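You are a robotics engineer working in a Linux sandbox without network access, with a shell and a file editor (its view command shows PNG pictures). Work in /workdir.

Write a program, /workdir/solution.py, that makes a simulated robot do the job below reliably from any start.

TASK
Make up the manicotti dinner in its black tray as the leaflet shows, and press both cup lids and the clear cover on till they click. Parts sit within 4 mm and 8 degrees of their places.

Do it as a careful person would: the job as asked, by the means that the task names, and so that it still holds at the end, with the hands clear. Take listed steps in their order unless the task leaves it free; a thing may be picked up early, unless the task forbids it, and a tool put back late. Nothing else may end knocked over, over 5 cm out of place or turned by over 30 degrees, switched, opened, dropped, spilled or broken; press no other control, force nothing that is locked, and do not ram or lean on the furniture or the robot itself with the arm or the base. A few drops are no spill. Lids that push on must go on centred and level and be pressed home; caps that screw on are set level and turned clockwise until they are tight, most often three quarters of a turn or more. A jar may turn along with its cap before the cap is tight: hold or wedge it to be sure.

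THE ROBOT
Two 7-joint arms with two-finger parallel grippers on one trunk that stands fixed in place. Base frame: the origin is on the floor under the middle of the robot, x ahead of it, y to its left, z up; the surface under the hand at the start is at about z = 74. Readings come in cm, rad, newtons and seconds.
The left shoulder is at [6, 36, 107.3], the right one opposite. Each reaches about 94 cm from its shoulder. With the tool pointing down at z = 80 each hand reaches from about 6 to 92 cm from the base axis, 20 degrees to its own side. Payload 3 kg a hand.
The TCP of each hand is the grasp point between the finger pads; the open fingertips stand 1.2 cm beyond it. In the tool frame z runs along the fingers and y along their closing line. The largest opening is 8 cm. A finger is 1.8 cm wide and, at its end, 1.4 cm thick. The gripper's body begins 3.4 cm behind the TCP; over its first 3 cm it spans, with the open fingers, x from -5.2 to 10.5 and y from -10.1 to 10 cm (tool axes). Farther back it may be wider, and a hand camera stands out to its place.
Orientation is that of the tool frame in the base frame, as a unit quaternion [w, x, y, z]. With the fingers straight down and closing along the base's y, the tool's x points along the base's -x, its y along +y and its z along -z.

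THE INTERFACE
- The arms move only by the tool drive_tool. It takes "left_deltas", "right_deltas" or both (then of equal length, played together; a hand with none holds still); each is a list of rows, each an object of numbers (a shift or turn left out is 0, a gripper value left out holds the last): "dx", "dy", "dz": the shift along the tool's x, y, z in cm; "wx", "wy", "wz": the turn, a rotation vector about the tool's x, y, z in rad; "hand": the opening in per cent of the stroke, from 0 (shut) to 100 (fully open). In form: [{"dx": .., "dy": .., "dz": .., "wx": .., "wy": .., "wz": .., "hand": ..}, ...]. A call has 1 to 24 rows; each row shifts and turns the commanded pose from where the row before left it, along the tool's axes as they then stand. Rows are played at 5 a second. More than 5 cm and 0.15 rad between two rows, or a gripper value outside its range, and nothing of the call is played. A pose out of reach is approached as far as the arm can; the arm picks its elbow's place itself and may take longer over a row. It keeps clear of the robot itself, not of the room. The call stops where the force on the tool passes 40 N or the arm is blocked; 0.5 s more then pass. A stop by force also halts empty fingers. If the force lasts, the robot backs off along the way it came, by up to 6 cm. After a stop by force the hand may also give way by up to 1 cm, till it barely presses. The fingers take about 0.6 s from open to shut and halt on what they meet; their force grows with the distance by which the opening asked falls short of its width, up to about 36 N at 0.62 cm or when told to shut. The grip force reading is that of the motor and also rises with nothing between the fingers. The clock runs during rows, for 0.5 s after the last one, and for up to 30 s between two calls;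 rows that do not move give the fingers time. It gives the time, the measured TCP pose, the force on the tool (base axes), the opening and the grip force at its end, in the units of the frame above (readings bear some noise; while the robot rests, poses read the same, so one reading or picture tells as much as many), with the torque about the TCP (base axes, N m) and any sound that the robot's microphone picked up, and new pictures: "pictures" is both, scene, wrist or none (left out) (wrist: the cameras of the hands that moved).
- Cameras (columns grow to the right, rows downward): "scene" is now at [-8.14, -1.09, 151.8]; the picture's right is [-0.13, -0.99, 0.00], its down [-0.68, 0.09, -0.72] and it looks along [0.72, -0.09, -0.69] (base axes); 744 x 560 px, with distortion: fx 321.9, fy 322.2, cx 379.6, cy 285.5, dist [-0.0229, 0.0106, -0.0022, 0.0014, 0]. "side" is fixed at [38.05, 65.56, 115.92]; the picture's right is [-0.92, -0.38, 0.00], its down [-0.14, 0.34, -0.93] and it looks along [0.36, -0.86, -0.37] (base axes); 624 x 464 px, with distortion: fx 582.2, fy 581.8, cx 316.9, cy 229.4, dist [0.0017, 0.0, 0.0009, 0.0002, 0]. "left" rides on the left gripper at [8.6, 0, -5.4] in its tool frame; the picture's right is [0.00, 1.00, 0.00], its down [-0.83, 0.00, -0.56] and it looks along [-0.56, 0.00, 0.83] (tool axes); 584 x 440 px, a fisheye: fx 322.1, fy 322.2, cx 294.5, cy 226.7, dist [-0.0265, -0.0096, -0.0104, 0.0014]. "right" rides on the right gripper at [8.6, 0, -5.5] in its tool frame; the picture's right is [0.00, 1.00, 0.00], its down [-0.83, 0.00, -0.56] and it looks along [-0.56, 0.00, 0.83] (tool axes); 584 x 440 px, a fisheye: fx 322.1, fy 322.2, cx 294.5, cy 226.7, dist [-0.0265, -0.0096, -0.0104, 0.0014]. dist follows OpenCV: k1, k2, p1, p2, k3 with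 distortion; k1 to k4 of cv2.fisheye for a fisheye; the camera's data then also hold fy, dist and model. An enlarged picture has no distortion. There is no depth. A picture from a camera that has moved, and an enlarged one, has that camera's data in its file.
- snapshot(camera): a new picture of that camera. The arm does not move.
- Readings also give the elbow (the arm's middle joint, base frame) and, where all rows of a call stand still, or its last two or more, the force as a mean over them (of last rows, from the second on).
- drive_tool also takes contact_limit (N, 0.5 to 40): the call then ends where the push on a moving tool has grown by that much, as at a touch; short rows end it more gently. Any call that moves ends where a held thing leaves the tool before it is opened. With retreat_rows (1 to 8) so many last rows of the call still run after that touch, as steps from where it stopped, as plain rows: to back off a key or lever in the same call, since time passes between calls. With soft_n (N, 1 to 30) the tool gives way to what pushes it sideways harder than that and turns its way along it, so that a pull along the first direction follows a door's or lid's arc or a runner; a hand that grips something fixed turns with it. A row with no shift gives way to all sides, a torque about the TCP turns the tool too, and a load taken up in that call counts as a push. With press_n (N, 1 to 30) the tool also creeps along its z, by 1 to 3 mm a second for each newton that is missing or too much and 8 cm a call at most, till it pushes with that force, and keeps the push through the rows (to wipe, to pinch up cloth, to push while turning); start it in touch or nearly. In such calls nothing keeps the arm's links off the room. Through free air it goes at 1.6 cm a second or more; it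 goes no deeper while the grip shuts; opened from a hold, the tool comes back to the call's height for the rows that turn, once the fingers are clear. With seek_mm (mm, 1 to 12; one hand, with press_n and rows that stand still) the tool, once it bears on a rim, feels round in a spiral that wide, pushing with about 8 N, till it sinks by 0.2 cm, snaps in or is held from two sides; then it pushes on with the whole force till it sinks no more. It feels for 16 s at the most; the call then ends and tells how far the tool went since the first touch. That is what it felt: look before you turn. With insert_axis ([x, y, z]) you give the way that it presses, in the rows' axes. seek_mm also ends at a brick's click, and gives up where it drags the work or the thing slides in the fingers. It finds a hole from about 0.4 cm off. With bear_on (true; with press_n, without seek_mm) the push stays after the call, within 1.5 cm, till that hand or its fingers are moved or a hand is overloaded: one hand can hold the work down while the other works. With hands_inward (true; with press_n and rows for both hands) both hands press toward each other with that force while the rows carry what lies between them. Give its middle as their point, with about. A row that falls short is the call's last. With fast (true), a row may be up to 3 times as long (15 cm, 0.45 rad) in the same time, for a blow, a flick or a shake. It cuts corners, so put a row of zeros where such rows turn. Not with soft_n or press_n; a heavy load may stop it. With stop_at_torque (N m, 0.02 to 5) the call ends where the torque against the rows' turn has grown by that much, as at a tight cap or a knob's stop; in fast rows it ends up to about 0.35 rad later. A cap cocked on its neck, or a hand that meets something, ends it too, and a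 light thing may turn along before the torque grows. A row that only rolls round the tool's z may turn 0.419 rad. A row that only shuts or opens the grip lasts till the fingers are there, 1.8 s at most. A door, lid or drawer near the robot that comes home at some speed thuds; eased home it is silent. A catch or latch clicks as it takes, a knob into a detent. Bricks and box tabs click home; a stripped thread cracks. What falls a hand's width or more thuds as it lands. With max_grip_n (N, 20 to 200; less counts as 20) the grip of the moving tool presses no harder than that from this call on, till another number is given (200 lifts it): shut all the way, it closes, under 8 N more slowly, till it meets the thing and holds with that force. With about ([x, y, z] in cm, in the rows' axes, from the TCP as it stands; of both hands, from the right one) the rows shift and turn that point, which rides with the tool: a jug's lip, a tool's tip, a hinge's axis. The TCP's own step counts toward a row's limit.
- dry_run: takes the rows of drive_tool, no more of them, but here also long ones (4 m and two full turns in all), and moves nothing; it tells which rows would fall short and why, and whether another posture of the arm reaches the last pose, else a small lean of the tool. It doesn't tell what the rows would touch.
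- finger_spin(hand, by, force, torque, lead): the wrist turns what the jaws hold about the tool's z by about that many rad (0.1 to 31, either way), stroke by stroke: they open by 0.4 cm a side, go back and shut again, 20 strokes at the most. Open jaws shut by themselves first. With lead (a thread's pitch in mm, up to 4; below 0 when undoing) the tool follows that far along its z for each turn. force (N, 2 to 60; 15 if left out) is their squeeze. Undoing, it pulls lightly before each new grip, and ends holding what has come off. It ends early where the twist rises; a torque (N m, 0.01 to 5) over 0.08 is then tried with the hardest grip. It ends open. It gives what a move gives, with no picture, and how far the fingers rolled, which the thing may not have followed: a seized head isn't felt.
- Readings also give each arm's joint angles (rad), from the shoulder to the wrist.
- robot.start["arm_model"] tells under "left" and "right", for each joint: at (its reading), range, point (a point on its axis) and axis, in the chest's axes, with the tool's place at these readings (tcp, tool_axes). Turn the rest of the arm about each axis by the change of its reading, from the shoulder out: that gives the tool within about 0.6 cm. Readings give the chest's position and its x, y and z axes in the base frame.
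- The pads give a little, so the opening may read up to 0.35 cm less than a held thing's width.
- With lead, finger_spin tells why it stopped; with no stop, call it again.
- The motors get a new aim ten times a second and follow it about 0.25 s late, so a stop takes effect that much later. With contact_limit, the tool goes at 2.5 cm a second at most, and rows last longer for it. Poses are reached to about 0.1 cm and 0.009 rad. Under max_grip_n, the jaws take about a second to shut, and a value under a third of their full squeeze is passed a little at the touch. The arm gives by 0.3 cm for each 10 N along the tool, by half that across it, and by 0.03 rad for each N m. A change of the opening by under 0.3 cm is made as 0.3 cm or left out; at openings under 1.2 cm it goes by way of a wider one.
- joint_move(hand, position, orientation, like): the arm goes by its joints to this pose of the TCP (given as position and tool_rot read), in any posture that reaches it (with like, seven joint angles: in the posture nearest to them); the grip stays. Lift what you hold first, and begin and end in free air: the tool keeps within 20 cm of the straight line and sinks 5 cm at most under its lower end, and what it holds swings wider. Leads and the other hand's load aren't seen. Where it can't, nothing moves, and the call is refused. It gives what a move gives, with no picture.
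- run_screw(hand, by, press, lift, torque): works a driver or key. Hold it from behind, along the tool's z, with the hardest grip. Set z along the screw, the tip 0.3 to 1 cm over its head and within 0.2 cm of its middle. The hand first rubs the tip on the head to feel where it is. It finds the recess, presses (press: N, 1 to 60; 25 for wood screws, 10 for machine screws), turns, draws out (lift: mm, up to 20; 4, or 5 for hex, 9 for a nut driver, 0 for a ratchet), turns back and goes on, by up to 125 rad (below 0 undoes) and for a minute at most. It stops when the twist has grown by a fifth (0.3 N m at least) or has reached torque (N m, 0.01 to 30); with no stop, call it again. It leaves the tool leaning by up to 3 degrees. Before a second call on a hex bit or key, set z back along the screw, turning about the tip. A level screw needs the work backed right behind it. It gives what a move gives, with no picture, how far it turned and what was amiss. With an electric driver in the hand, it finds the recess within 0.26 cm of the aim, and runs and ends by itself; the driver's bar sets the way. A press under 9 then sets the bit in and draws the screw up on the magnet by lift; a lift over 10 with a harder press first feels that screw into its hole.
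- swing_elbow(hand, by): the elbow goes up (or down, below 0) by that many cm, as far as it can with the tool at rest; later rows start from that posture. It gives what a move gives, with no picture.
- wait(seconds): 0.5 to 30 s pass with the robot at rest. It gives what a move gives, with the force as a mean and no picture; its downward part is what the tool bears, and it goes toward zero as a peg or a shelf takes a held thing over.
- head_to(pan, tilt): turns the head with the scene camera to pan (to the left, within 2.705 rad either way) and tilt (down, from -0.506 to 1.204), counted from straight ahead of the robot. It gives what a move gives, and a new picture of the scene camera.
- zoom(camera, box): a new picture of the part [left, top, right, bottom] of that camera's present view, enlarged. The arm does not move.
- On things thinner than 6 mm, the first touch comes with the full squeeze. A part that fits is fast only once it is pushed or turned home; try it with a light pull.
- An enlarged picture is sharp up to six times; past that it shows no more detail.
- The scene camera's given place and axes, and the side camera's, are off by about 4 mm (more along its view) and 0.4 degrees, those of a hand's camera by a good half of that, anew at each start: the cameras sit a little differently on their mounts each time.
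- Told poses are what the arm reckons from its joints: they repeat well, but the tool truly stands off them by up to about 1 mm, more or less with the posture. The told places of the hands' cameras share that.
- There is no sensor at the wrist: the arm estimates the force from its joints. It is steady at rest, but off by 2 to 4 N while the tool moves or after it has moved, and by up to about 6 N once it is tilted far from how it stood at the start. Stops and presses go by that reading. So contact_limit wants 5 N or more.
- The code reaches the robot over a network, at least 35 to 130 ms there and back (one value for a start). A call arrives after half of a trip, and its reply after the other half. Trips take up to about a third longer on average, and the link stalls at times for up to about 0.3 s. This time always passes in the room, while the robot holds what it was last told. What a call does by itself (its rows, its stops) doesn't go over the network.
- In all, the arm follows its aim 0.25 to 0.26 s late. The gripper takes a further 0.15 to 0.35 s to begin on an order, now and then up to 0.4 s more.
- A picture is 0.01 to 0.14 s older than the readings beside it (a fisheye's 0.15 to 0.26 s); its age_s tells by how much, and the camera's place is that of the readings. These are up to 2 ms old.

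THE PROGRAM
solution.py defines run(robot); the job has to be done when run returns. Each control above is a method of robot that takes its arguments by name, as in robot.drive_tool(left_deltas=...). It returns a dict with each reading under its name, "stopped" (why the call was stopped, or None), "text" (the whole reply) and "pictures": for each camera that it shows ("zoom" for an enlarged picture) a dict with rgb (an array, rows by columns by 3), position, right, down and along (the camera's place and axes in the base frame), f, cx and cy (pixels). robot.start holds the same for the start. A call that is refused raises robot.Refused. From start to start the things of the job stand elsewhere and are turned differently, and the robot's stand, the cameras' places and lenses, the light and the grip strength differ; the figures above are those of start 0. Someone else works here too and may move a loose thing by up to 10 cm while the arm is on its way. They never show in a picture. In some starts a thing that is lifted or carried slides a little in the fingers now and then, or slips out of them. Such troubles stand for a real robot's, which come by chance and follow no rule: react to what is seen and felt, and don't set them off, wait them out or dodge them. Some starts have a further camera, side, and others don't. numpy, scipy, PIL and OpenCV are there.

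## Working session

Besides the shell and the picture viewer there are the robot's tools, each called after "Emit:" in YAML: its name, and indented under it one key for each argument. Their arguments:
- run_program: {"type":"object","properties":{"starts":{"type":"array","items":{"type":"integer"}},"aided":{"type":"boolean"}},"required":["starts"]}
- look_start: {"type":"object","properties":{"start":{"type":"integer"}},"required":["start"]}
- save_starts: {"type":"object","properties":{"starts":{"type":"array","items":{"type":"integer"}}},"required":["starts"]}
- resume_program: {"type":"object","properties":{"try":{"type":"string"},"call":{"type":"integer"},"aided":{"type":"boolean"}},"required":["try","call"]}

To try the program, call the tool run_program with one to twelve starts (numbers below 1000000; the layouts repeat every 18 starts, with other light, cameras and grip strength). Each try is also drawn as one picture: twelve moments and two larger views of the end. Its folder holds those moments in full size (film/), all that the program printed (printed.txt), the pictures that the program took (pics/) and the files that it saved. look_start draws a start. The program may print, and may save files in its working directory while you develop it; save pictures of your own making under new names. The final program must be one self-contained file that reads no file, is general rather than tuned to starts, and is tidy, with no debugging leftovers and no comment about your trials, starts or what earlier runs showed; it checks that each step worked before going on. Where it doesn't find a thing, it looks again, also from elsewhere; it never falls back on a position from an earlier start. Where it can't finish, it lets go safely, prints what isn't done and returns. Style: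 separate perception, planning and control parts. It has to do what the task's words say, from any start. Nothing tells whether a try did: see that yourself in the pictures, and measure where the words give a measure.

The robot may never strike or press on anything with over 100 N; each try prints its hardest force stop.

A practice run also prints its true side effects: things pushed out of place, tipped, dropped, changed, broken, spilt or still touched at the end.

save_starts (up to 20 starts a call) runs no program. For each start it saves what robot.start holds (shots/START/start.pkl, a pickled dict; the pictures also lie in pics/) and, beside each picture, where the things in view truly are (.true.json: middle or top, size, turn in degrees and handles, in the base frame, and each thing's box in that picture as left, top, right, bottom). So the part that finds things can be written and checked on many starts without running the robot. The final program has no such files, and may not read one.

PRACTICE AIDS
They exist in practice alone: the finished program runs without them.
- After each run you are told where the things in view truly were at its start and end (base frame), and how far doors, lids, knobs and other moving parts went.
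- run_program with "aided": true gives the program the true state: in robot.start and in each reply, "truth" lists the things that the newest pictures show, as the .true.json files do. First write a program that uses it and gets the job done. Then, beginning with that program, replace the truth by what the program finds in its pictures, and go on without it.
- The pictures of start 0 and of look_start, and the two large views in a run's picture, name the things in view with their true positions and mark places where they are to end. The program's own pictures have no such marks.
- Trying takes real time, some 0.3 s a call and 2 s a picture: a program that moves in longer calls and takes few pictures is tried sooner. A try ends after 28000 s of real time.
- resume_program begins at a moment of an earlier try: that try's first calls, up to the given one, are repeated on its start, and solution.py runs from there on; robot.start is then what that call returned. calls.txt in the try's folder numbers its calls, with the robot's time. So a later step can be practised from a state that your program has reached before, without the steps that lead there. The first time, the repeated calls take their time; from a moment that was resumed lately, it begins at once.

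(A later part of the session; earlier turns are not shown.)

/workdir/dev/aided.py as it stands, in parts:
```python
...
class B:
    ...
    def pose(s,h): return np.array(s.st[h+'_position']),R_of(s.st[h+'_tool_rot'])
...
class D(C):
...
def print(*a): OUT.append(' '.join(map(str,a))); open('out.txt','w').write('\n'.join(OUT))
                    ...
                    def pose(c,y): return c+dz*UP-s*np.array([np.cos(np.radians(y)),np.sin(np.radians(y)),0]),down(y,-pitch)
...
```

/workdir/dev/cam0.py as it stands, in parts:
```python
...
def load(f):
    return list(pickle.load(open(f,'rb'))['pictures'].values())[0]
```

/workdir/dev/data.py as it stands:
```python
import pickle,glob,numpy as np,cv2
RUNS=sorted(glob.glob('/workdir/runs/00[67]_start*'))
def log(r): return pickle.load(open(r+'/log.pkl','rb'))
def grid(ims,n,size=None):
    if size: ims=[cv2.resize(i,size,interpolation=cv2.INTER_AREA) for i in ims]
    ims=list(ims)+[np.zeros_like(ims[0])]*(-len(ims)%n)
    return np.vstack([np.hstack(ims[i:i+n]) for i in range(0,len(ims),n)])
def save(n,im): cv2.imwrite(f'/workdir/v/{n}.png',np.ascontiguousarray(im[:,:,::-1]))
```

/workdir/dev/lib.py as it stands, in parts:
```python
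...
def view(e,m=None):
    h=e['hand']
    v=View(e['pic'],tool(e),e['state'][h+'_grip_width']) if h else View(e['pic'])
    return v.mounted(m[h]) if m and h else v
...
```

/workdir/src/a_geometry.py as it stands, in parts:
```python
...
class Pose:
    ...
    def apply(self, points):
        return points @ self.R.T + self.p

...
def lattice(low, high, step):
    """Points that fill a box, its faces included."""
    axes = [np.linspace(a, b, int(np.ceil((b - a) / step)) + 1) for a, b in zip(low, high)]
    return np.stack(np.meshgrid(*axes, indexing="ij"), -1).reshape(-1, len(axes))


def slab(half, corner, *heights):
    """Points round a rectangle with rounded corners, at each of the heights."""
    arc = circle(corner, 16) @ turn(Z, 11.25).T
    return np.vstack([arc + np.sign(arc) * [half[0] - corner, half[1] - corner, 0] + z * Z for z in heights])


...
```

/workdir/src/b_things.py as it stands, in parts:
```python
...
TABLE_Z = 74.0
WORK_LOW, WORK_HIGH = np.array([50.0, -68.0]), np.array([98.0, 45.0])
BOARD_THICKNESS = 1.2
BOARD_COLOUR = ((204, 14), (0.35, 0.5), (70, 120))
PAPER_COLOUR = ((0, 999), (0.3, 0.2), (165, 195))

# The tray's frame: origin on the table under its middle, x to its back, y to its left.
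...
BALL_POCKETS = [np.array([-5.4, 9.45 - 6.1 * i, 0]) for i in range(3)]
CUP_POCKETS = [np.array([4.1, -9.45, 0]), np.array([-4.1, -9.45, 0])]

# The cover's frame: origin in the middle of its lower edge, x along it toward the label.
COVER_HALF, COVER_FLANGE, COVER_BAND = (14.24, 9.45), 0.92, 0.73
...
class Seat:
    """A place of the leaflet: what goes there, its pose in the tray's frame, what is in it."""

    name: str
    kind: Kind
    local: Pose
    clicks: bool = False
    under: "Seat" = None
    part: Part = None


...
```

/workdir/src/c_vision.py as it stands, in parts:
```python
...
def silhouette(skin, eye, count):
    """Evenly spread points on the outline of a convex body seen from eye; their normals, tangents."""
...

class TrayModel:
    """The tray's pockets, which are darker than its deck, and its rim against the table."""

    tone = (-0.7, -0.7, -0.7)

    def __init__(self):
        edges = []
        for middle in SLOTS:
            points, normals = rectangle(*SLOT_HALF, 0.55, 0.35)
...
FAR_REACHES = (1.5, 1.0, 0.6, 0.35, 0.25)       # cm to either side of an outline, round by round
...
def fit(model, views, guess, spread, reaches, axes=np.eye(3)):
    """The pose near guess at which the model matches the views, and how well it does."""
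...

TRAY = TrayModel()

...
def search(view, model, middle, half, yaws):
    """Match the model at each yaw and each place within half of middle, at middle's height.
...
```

View /workdir/v/b.png

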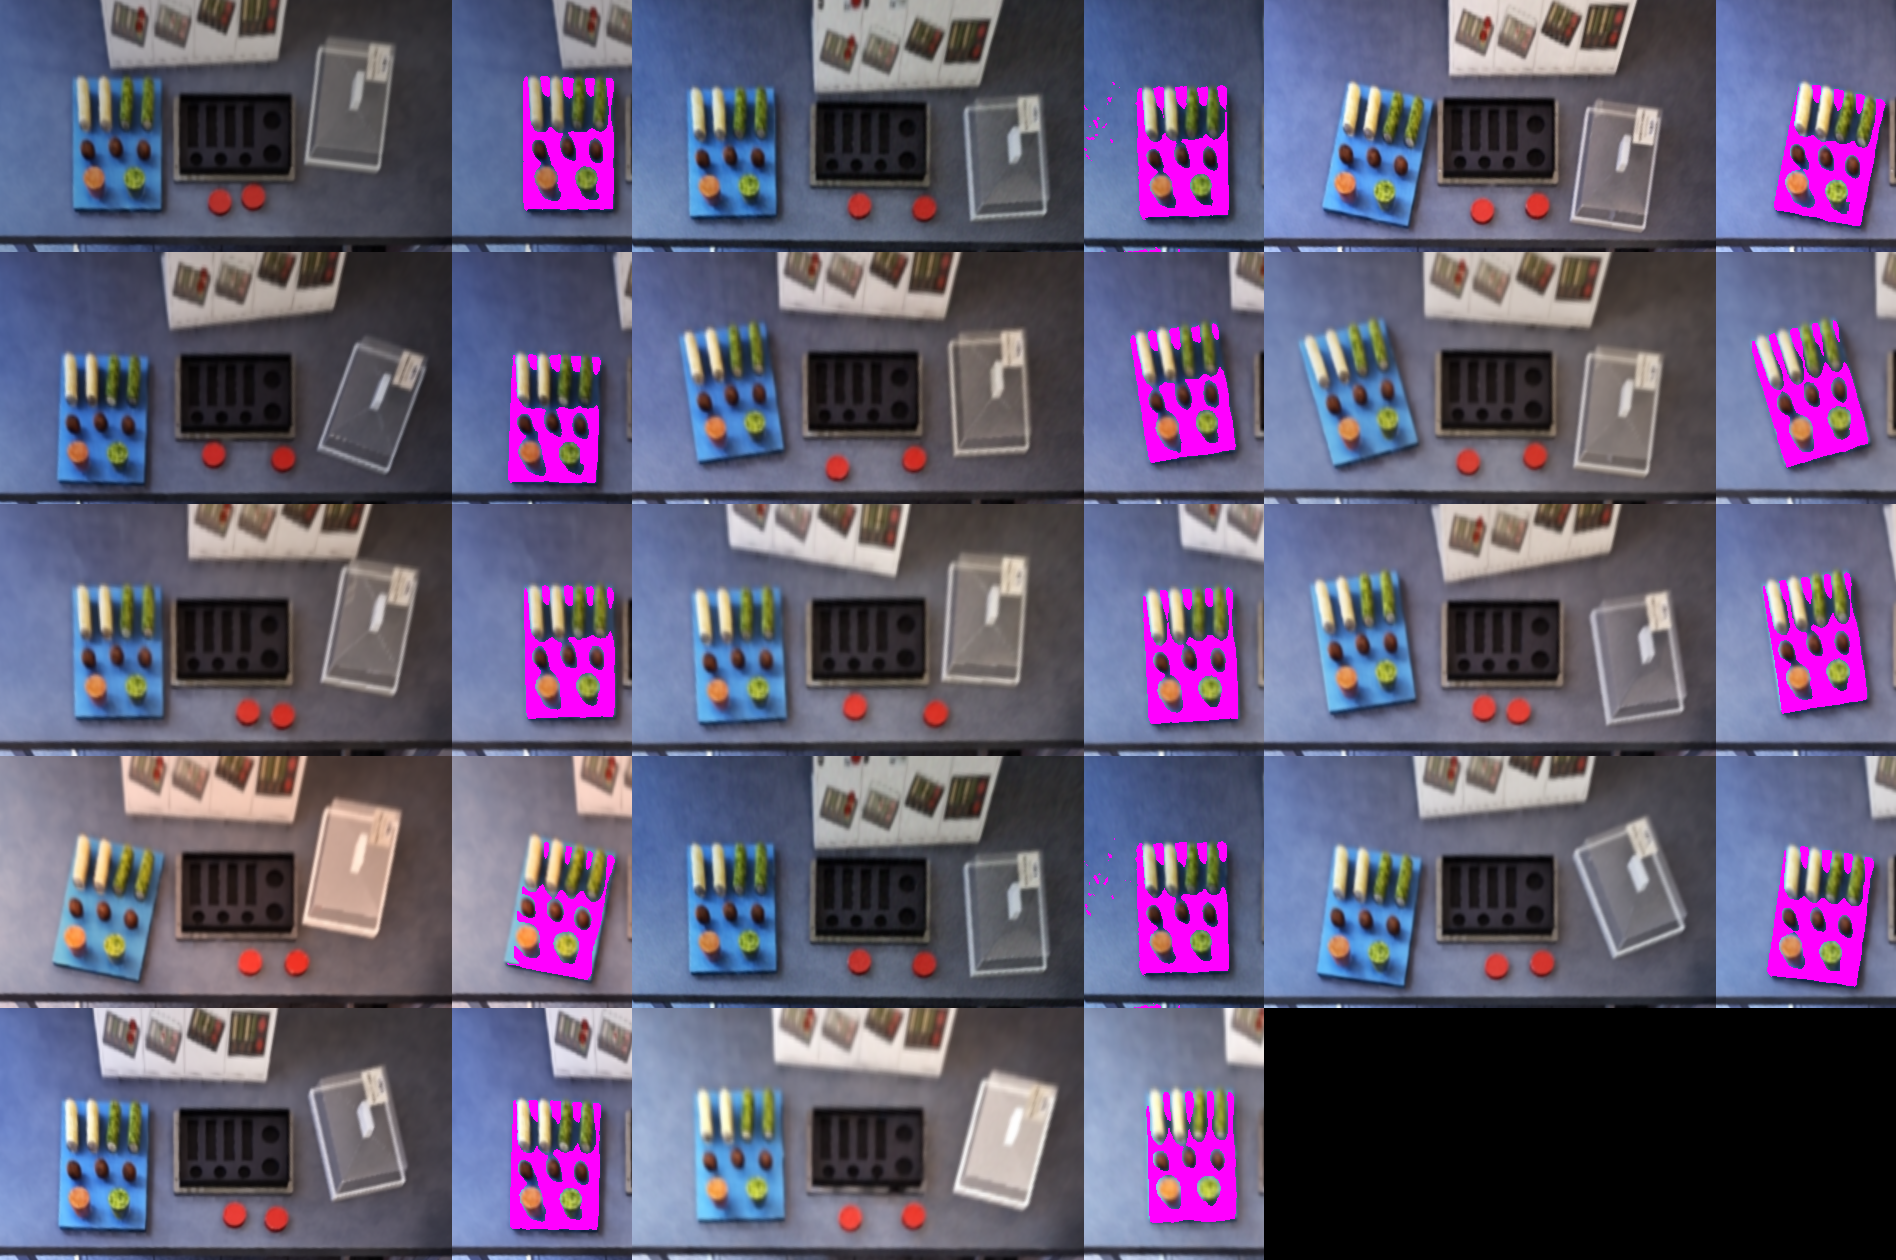

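```bash
cd /workdir && df -h . | tail -1; du -sh runs; ls runs/007_start13 runs/007_start13/pics | head -30; cat runs/007_start13/pics/$(ls runs/007_start13/pics | sed -n 9p); echo; python - <<'E'
import pickle
L=pickle.load(open('runs/007_start13/log.pkl','rb'))
e=[e for e in L if e['tag']=='held'][0]
print(e['state']); print({k:v for k,v in e['pic'].items() if k!='rgb'}); print(e['truth'][0])
E
grep -h "!!!" runs/00[67]*/out.txt | cut -c1-250; tail -5 runs/007_start13/calls.txt | cut -c1-300
```

```text
/dev/vda        252G  3.5G   78G   5% /
2.1G	runs
runs/007_start13:
calls.txt
film
film.png
log.pkl
out.txt
pics
printed.txt
solution.py

runs/007_start13/pics:
000_left.json
000_left.png
000_right.json
000_right.png
000_scene.json
000_scene.png
000_side.json
000_side.png
001_scene.json
001_scene.png
007_scene.json
007_scene.png
008_zoom.json
008_zoom.png
009_zoom.json
009_zoom.png
010_zoom.json
010_zoom.png
012_left.json
{"position": [-8.12, -1.0, 151.84], "right": [-0.12, -0.9928, 0.0], "down": [-0.683, 0.0826, -0.7257], "along": [0.7205, -0.0871, -0.688], "f": 374.6, "cx": 379.6, "cy": 285.5, "fy": 374.9, "dist": [-0.0229, 0.0106, -0.0022, 0.0014, 0], "model": "radial", "age_s": 0.092}
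{'stopped': None, 'text': "time_s: 51.3\nleft_position: [76.98, -3.77, 78.04]\nleft_tool_rot: [0.105, 0.002, 0.995, 0.0]\nleft_wrist_force: [0.2, 1.5, -0.3]\nleft_ft_torque: [-0.44, 0.16, 0.04]\nleft_grip_width: 2.64\nleft_grasp_force: 34.3\nleft_joint angles: [0.557, 1.199, -0.054, 0.958, -0.079, 0.805, 0.586]\nleft_elbow: [33.8, 19.2, 111.1]\nright_position: [60.04, -63.85, 99.94]\nright_tool_rot: [-0.001, -0.002, 1.0, 0.002]\nright_wrist_force: [-0.6, -0.7, -0.3]\nright_ft_torque: [0.07, 0.02, 0.02]\nright_grip_width: 8.0\nright_grasp_force: 0.2\nright_joint angles: [-0.227, 0.26, -0.265, 1.929, 0.084, 0.967, -0.536]\nright_elbow: [20.9, -41.69, 135.81]\nleft joints allow a turn about the tool's z of: [4.538, -1.571]\nchest position: [-0.01, 0.02, 107.3]\nchest axes: [[1.0, 0.0, 0.0001], [0.0, 1.0, 0.0], [-0.0001, 0.0, 1.0]]\nhead pan, tilt: [-0.12, 0.759]", 'time_s': 51.3, 'left_position': [76.98, -3.77, 78.04], 'left_tool_rot': [0.105, 0.002, 0.995, 0.0], 'left_wrist_force': [0.2, 1.5, -0.3], 'left_ft_torque': [-0.44, 0.16, 0.04], 'left_grip_width': 2.64, 'left_grasp_force': 34.3, 'left_joint angles': [0.557, 1.199, -0.054, 0.958, -0.079, 0.805, 0.586], 'left_elbow': [33.8, 19.2, 111.1], 'right_position': [60.04, -63.85, 99.94], 'right_tool_rot': [-0.001, -0.002, 1.0, 0.002], 'right_wrist_force': [-0.6, -0.7, -0.3], 'right_ft_torque': [0.07, 0.02, 0.02], 'right_grip_width': 8.0, 'right_grasp_force': 0.2, 'right_joint angles': [-0.227, 0.26, -0.265, 1.929, 0.084, 0.967, -0.536], 'right_elbow': [20.9, -41.69, 135.81], "left joints allow a turn about the tool's z of": [4.538, -1.571], 'chest position': [-0.01, 0.02, 107.3], 'chest axes': [[1.0, 0.0, 0.0001], [0.0, 1.0, 0.0], [-0.0001, 0.0, 1.0]], 'head pan, tilt': [-0.12, 0.759]}
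{'position': array([67.61, -3.8 , 81.72]), 'right': array([ 2.1e-03,  1.0e+00, -1.0e-04]), 'down': array([ 0.6918, -0.0013,  0.7221]), 'along': array([ 0.7222, -0.0016, -0.6918]), 'f': 322.1, 'cx': 294.5, 'cy': 226.7, 'fy': 322.2, 'dist': array([-0.0265, -0.0096, -0.0104,  0.0014]), 'model': 'fisheye', 'age_s': 0.228}
{'name': 'frozen cheese manicotti', 'centre': [83.6, 24.0, 76.6], 'size': [2.7, 10.0, 2.7], 'yaw': -98.0, 'tilt': 0, 'foot_top_z': [75.2, 77.9]}
!!! SLID portion cup lid [0.09 0.09 0.83] [-0.11  0.04  1.18] -56.0 1 5.67 5.67
!!! SLID frozen spinach manicotti [-3.19 -0.03  0.76] [-3.22 -0.03  0.84] -90.0 3 2.66 2.66
!!! SLID frozen meatball [-0.01 -0.13  1.71] [ 0.02 -0.09  1.74] 19.0 4 3.26 3.26
!!! MOVED pesto portion cup [67.3, 14.2, 77.0] [67.3, 14.2, 77.0] [73.1, 14.4, 77.0] -81.0 325.6
!!! MISSED portion cup lid 0.0 [61.9, -9.5, 74.5]
!!! NO SNAP
    off [ 0.1   0.15 -2.25] -78.0 0 !!!
!!! MISSED portion cup lid 0.0 [73.6, -23.1, 75.7]
!!! MISSED portion cup lid 0.0 [73.6, -23.1, 75.7]
!!! MISSED portion cup lid 0.0 [73.5, -23.1, 75.7]
!!! MISSED portion cup lid 0.0 [73.5, -23.1, 75.7]
!!! MISSED frozen spinach manicotti 0.0 [80.3, -3.5, 75.7]
!!! MISSED frozen spinach manicotti 0.0 [80.3, -3.6, 75.7]
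!!! LOST frozen cheese manicotti leg 1 [78.49, 9.52, 80.96] 0.0 stopped in row 7 (left hand): the held thing left the tool; the commanded pose is now the measured one
!!! LOST frozen meatball leg 1 [71.12, 9.68, 80.78] 0.0 stopped in row 4 (left hand): the held thing left the tool; the commanded pose is now the measured one
!!! SLID frozen meatball [0.01 0.   0.16] [-0.01  0.03  0.25] -84.0 37 3.54 3.54
!!! SLID frozen cheese manicotti [-3.19  0.01  0.72] [-3.21 -0.04  0.71] -90.0 5 2.66 2.66
!!! LOST frozen meatball leg 0 [72.27, -4.61, 79.83] 0.0 stopped in row 2 (right hand): the held thing left the tool; the commanded pose is now the measured one
!!! LOST frozen meatball leg 0 [72.3, -4.52, 79.86] 0.0 stopped in row 2 (right hand): the held thing left the tool; the commanded pose is now the measured one
!!! LOST frozen meatball leg 0 [72.34, -4.41, 79.92] 0.0 stopped in row 2 (right hand): the held thing left the tool; the commanded pose is now the measured one
!!! LOST frozen meatball leg 0 [72.28, -4.36, 79.95] 0.58 stopped in row 2 (right hand): the held thing left the tool; the commanded pose is now the measured one
!!! LOST frozen meatball leg 0 [72.26, -4.41, 80.05] 1.22 stopped in row 2 (right hand): the held thing left the tool; the commanded pose is now the measured one
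!!! SLID frozen meatball [-0.08  0.01  0.2 ] [-0.08 -0.01  0.17] -89.0 4 3.55 3.55
!!! SLID dome cover [-0.04 -0.1   2.48] [-0.08 -0.05  3.06] -90.0 0 1.75 1.73
!!! MISSED frozen spinach manicotti 0.0 [80.4, -3.6, 75.7]
!!! MISSED frozen spinach manicotti 0.0 [80.4, -3.6, 75.7]
!!! MISSED frozen spinach manicotti 0.0 [80.4, -3.6, 75.7]
!!! SLID frozen spinach manicotti [-3.2   0.07  0.76] [-3.22  0.01  0.73] -91.0 4 2.65 2.65
!!! MISSED frozen spinach manicotti 0.0 [80.3, -3.6, 75.7]
!!! MISSED frozen spinach manicotti 0.0 [80.3, -3.6, 75.7]
!!! MISSED frozen spinach manicotti 0.0 [80.3, -3.5, 75.7]
!!! MISSED frozen spinach manicotti 0.0 [80.4, -3.5, 75.7]
!!! MISSED frozen spinach manicotti 0.0 [80.4, -3.5, 75.7]
    off [ 0.   -4.45  0.05] 90.0 155 !!!
!!! SLID frozen cheese manicotti [-1.72  0.1   0.74] [-1.7   0.04  0.84] 90.0 149 2.65 2.65
    off [ 0.1  -4.45  0.05] 90.0 150 !!!
!!! SLID frozen cheese manicotti [-3.28  0.05  0.81] [-3.3   0.06  0.89] 90.0 150 2.65 2.65
    off [0.   0.15 2.75] 90.0 150 !!!
!!! SLID frozen cheese manicotti [-3.31  0.09  0.71] [-3.27  0.13  0.78] 90.0 151 2.65 2.65
    off [0.3  0.15 2.75] 90.0 150 !!!
!!! SLID frozen cheese manicotti [-3.14  0.11  0.82] [-3.11  0.05  0.85] 89.0 150 2.65 2.65
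    off [-0.1  -0.05  2.75] 90.0 150 !!!
!!! SLID frozen cheese manicotti [-3.18  0.07  0.79] [-3.17  0.08  0.87] 89.0 150 2.65 2.65
    off [0.1  0.15 2.75] 90.0 150 !!!
!!! SLID frozen cheese manicotti [-3.16  0.08  0.81] [-3.11  0.03  0.89] 89.0 150 2.65 2.65
    off [0.2  0.05 2.75] 89.0 150 !!!
!!! MOVED marinara portion cup [62.3, 24.3, 77.0] [62.3, 24.3, 77.0] [62.0, 18.3, 77.0] -98.0 525.6
!!! SLID dome cover [0.22 0.09 2.47] [ 0.32 -0.03  2.55] -90.0 3 1.74 1.74
!!! NO SNAP
438 527.1 s drive_tool
439 527.2 s snapshot
440 527.9 s drive_tool
441 531.1 s drive_tool
442 531.1 s snapshot
```

```bash
cd /workdir && python - <<'E'
s=open('src/b_things.py').read()
s=s.replace('''BOARD_THICKNESS = 1.2
BOARD_COLOUR = ((204, 14), (0.35, 0.5), (70, 120))
PAPER_COLOUR = ((0, 999), (0.3, 0.2), (165, 195))
''','''BOARD_HALF, BOARD_THICKNESS = (16.0, 11.0), 1.2
BOARD_BODY = slab(BOARD_HALF, 0.3, 0, BOARD_THICKNESS)
''')
s=s.replace('''CUP_POCKETS = [np.array([4.1, -9.45, 0]), np.array([-4.1, -9.45, 0])]
''','''CUP_POCKETS = [np.array([4.1, -9.45, 0]), np.array([-4.1, -9.45, 0])]
LEAFLET_ZONE = lattice([17.5, -22, 0], [27, 42, 0], 0.9) @ np.array([X + 1.2 * Z, Y, Z]) - 20 * Z
''')
s=s.replace('''    under: "Seat" = None
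''','''    under: "Seat" = None
''')
open('src/b_things.py','w').write(s)

s=open('src/c_vision.py').read()
s=s.replace('''class TrayModel:''','''class BoardModel:
    """The blue board's outline."""

    tone = (-1.0, 1.0, 0.0)

    def outline(self, pose, eye):
        return silhouette(pose.apply(BOARD_BODY), eye, 120)

    def image(self, view):
        return view.tone(self.tone)

    def probes(self, pose, eye):
        points, normals, _ = self.outline(pose, eye)
        return points - 0.7 * normals, points + 0.7 * normals


class TrayModel:''')
s=s.replace("TRAY = TrayModel()","TRAY, BOARD = TrayModel(), BoardModel()")
open('src/c_vision.py','w').write(s)
E
cat > /tmp/bd.py <<'E'
exec(open('dev/lib.py').read())
for r in RUNS:
    L=log(r); v=view(L[0]); t0=time.time()
    m=search(v,BOARD,np.append((WORK_LOW+WORK_HIGH)/2,TABLE_Z),(WORK_HIGH-WORK_LOW)/2,range(-90,90,5))
    out=[]
    for s,p in m[:3]:
        P,q=fit(BOARD,[v],p,[1,1,.02,1e-4,1e-4,.05],FAR_REACHES); out.append('%.2f q%.2f %s %.0f'%(s,q,P.p[:2].round(1),P.yaw))
    print(r[-7:],*out,'%.1f'%(time.time()-t0),sep=' | ')
E
OPENBLAS_NUM_THREADS=1 timeout 500 python /tmp/bd.py; python - <<'E'
import json
for s in range(1,14):
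    print(s,[(t['centre'],t['yaw']) for t in json.load(open(f'/workdir/shots/{s}/pics/000_scene.true.json')) if 'board' in t['name']] if 0 else '',end='')
E
ls shots/1 shots/1/pics; head -c 600 shots/1/pics/000_scene.true.json
```

```text
_start1 | 0.33 q0.90 [77.4 15.6] 0 | 0.20 q0.45 [88.1 15.7] 0 | 0.20 q0.52 [64.1 15.6] -0 | 1.2
_start2 | 0.32 q0.69 [75.8 20.1] 0 | 0.21 q0.38 [61.9 20. ] 1 | 0.19 q0.45 [86.2 20.1] 0 | 1.2
_start3 | 0.32 q0.70 [75.1 16.7] -12 | 0.21 q0.42 [61.8 19.3] -11 | 0.20 q0.44 [74.2 12.2] -11 | 1.1
_start4 | 0.33 q0.71 [72.2 19.3] -1 | 0.20 q0.49 [58.3 19.7] -1 | 0.19 q0.33 [72.1 14.7] -0 | 1.2
_start5 | 0.32 q0.79 [78.8 20.2] 8 | 0.18 q0.36 [79.5 14.8] 14 | 0.18 q0.51 [65.2 18.1] 9 | 1.1
_start6 | 0.30 q0.90 [78.5 21.5] 16 | 0.17 q0.40 [80.  16.4] 19 | 0.17 q0.45 [88.9 24.4] 16 | 1.2
start10 | 0.28 q0.92 [76.6 15.4] 1 | 0.18 q0.53 [63.1 15.2] 1 | 0.16 q0.43 [56.3 15.1] 1 | 1.2
start11 | 0.29 q0.90 [75.7 18.2] 3 | 0.18 q0.47 [76.  13.6] 5 | 0.17 q0.51 [62.4 17.5] 3 | 1.2
start12 | 0.32 q0.88 [79.2 20.3] 9 | 0.18 q0.42 [80.  15.6] 10 | 0.18 q0.42 [90.  21.9] 9 | 1.2
start13 | 0.31 q0.85 [75.6 18. ] -11 | 0.21 q0.42 [74.8 13.6] -10 | 0.19 q0.41 [71.7 23.9] 79 | 1.2
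_start2 | 0.31 q0.57 [75.8 20.2] 1 | 0.20 q0.35 [61.9 20. ] 1 | 0.19 q0.37 [86.2 20.4] 1 | 1.1
_start7 | 0.29 q0.88 [73.6 18.7] -8 | 0.20 q0.39 [73.  14.2] -6 | 0.19 q0.49 [60.3 20.4] -7 | 1.2
_start8 | 0.34 q0.49 [74.6 19.2] -2 | 0.21 q0.34 [60.8 19.5] -1 | 0.20 q0.32 [84.8 19. ] -1 | 1.1
_start9 | 0.29 q0.78 [77.1 18.3] 1 | 0.18 q0.45 [77.1 13.1] 6 | 0.18 q0.52 [63.7 17.9] 1 | 1.1
1 2 3 4 5 6 7 8 9 10 11 12 13 shots/1:
pics
start.pkl

shots/1/pics:
000_left.json
000_left.png
000_left.true.json
000_right.json
000_right.png
000_right.true.json
000_scene.json
000_scene.png
000_scene.true.json
000_side.json
000_side.png
000_side.true.json
{"time_s": 0.0, "things": [{"name": "frozen cheese manicotti", "centre": [83.8, 22.9, 76.6], "size": [2.7, 10.0, 2.7], "yaw": -87.0, "tilt": 0, "foot_top_z": [75.2, 77.9], "box": [286, 240, 298, 268]}, {"name": "frozen spinach manicotti", "centre": [83.7, 12.5, 76.6], "size": [2.7, 10.0, 2.7], "yaw": -94.0, "tilt": 0, "foot_top_z": [75.2, 77.9], "box": [320, 239, 332, 267]}, {"name": "frozen cheese manicotti", "centre": [83.8, 17.7, 76.6], "size": [2.7, 10.0, 2.7], "yaw": -88.0, "tilt": 0, "foot_top_z": [75.2, 77.9], "box": [304, 240, 315, 267]}, {"name": "frozen spinach manicotti", "centre": 
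```

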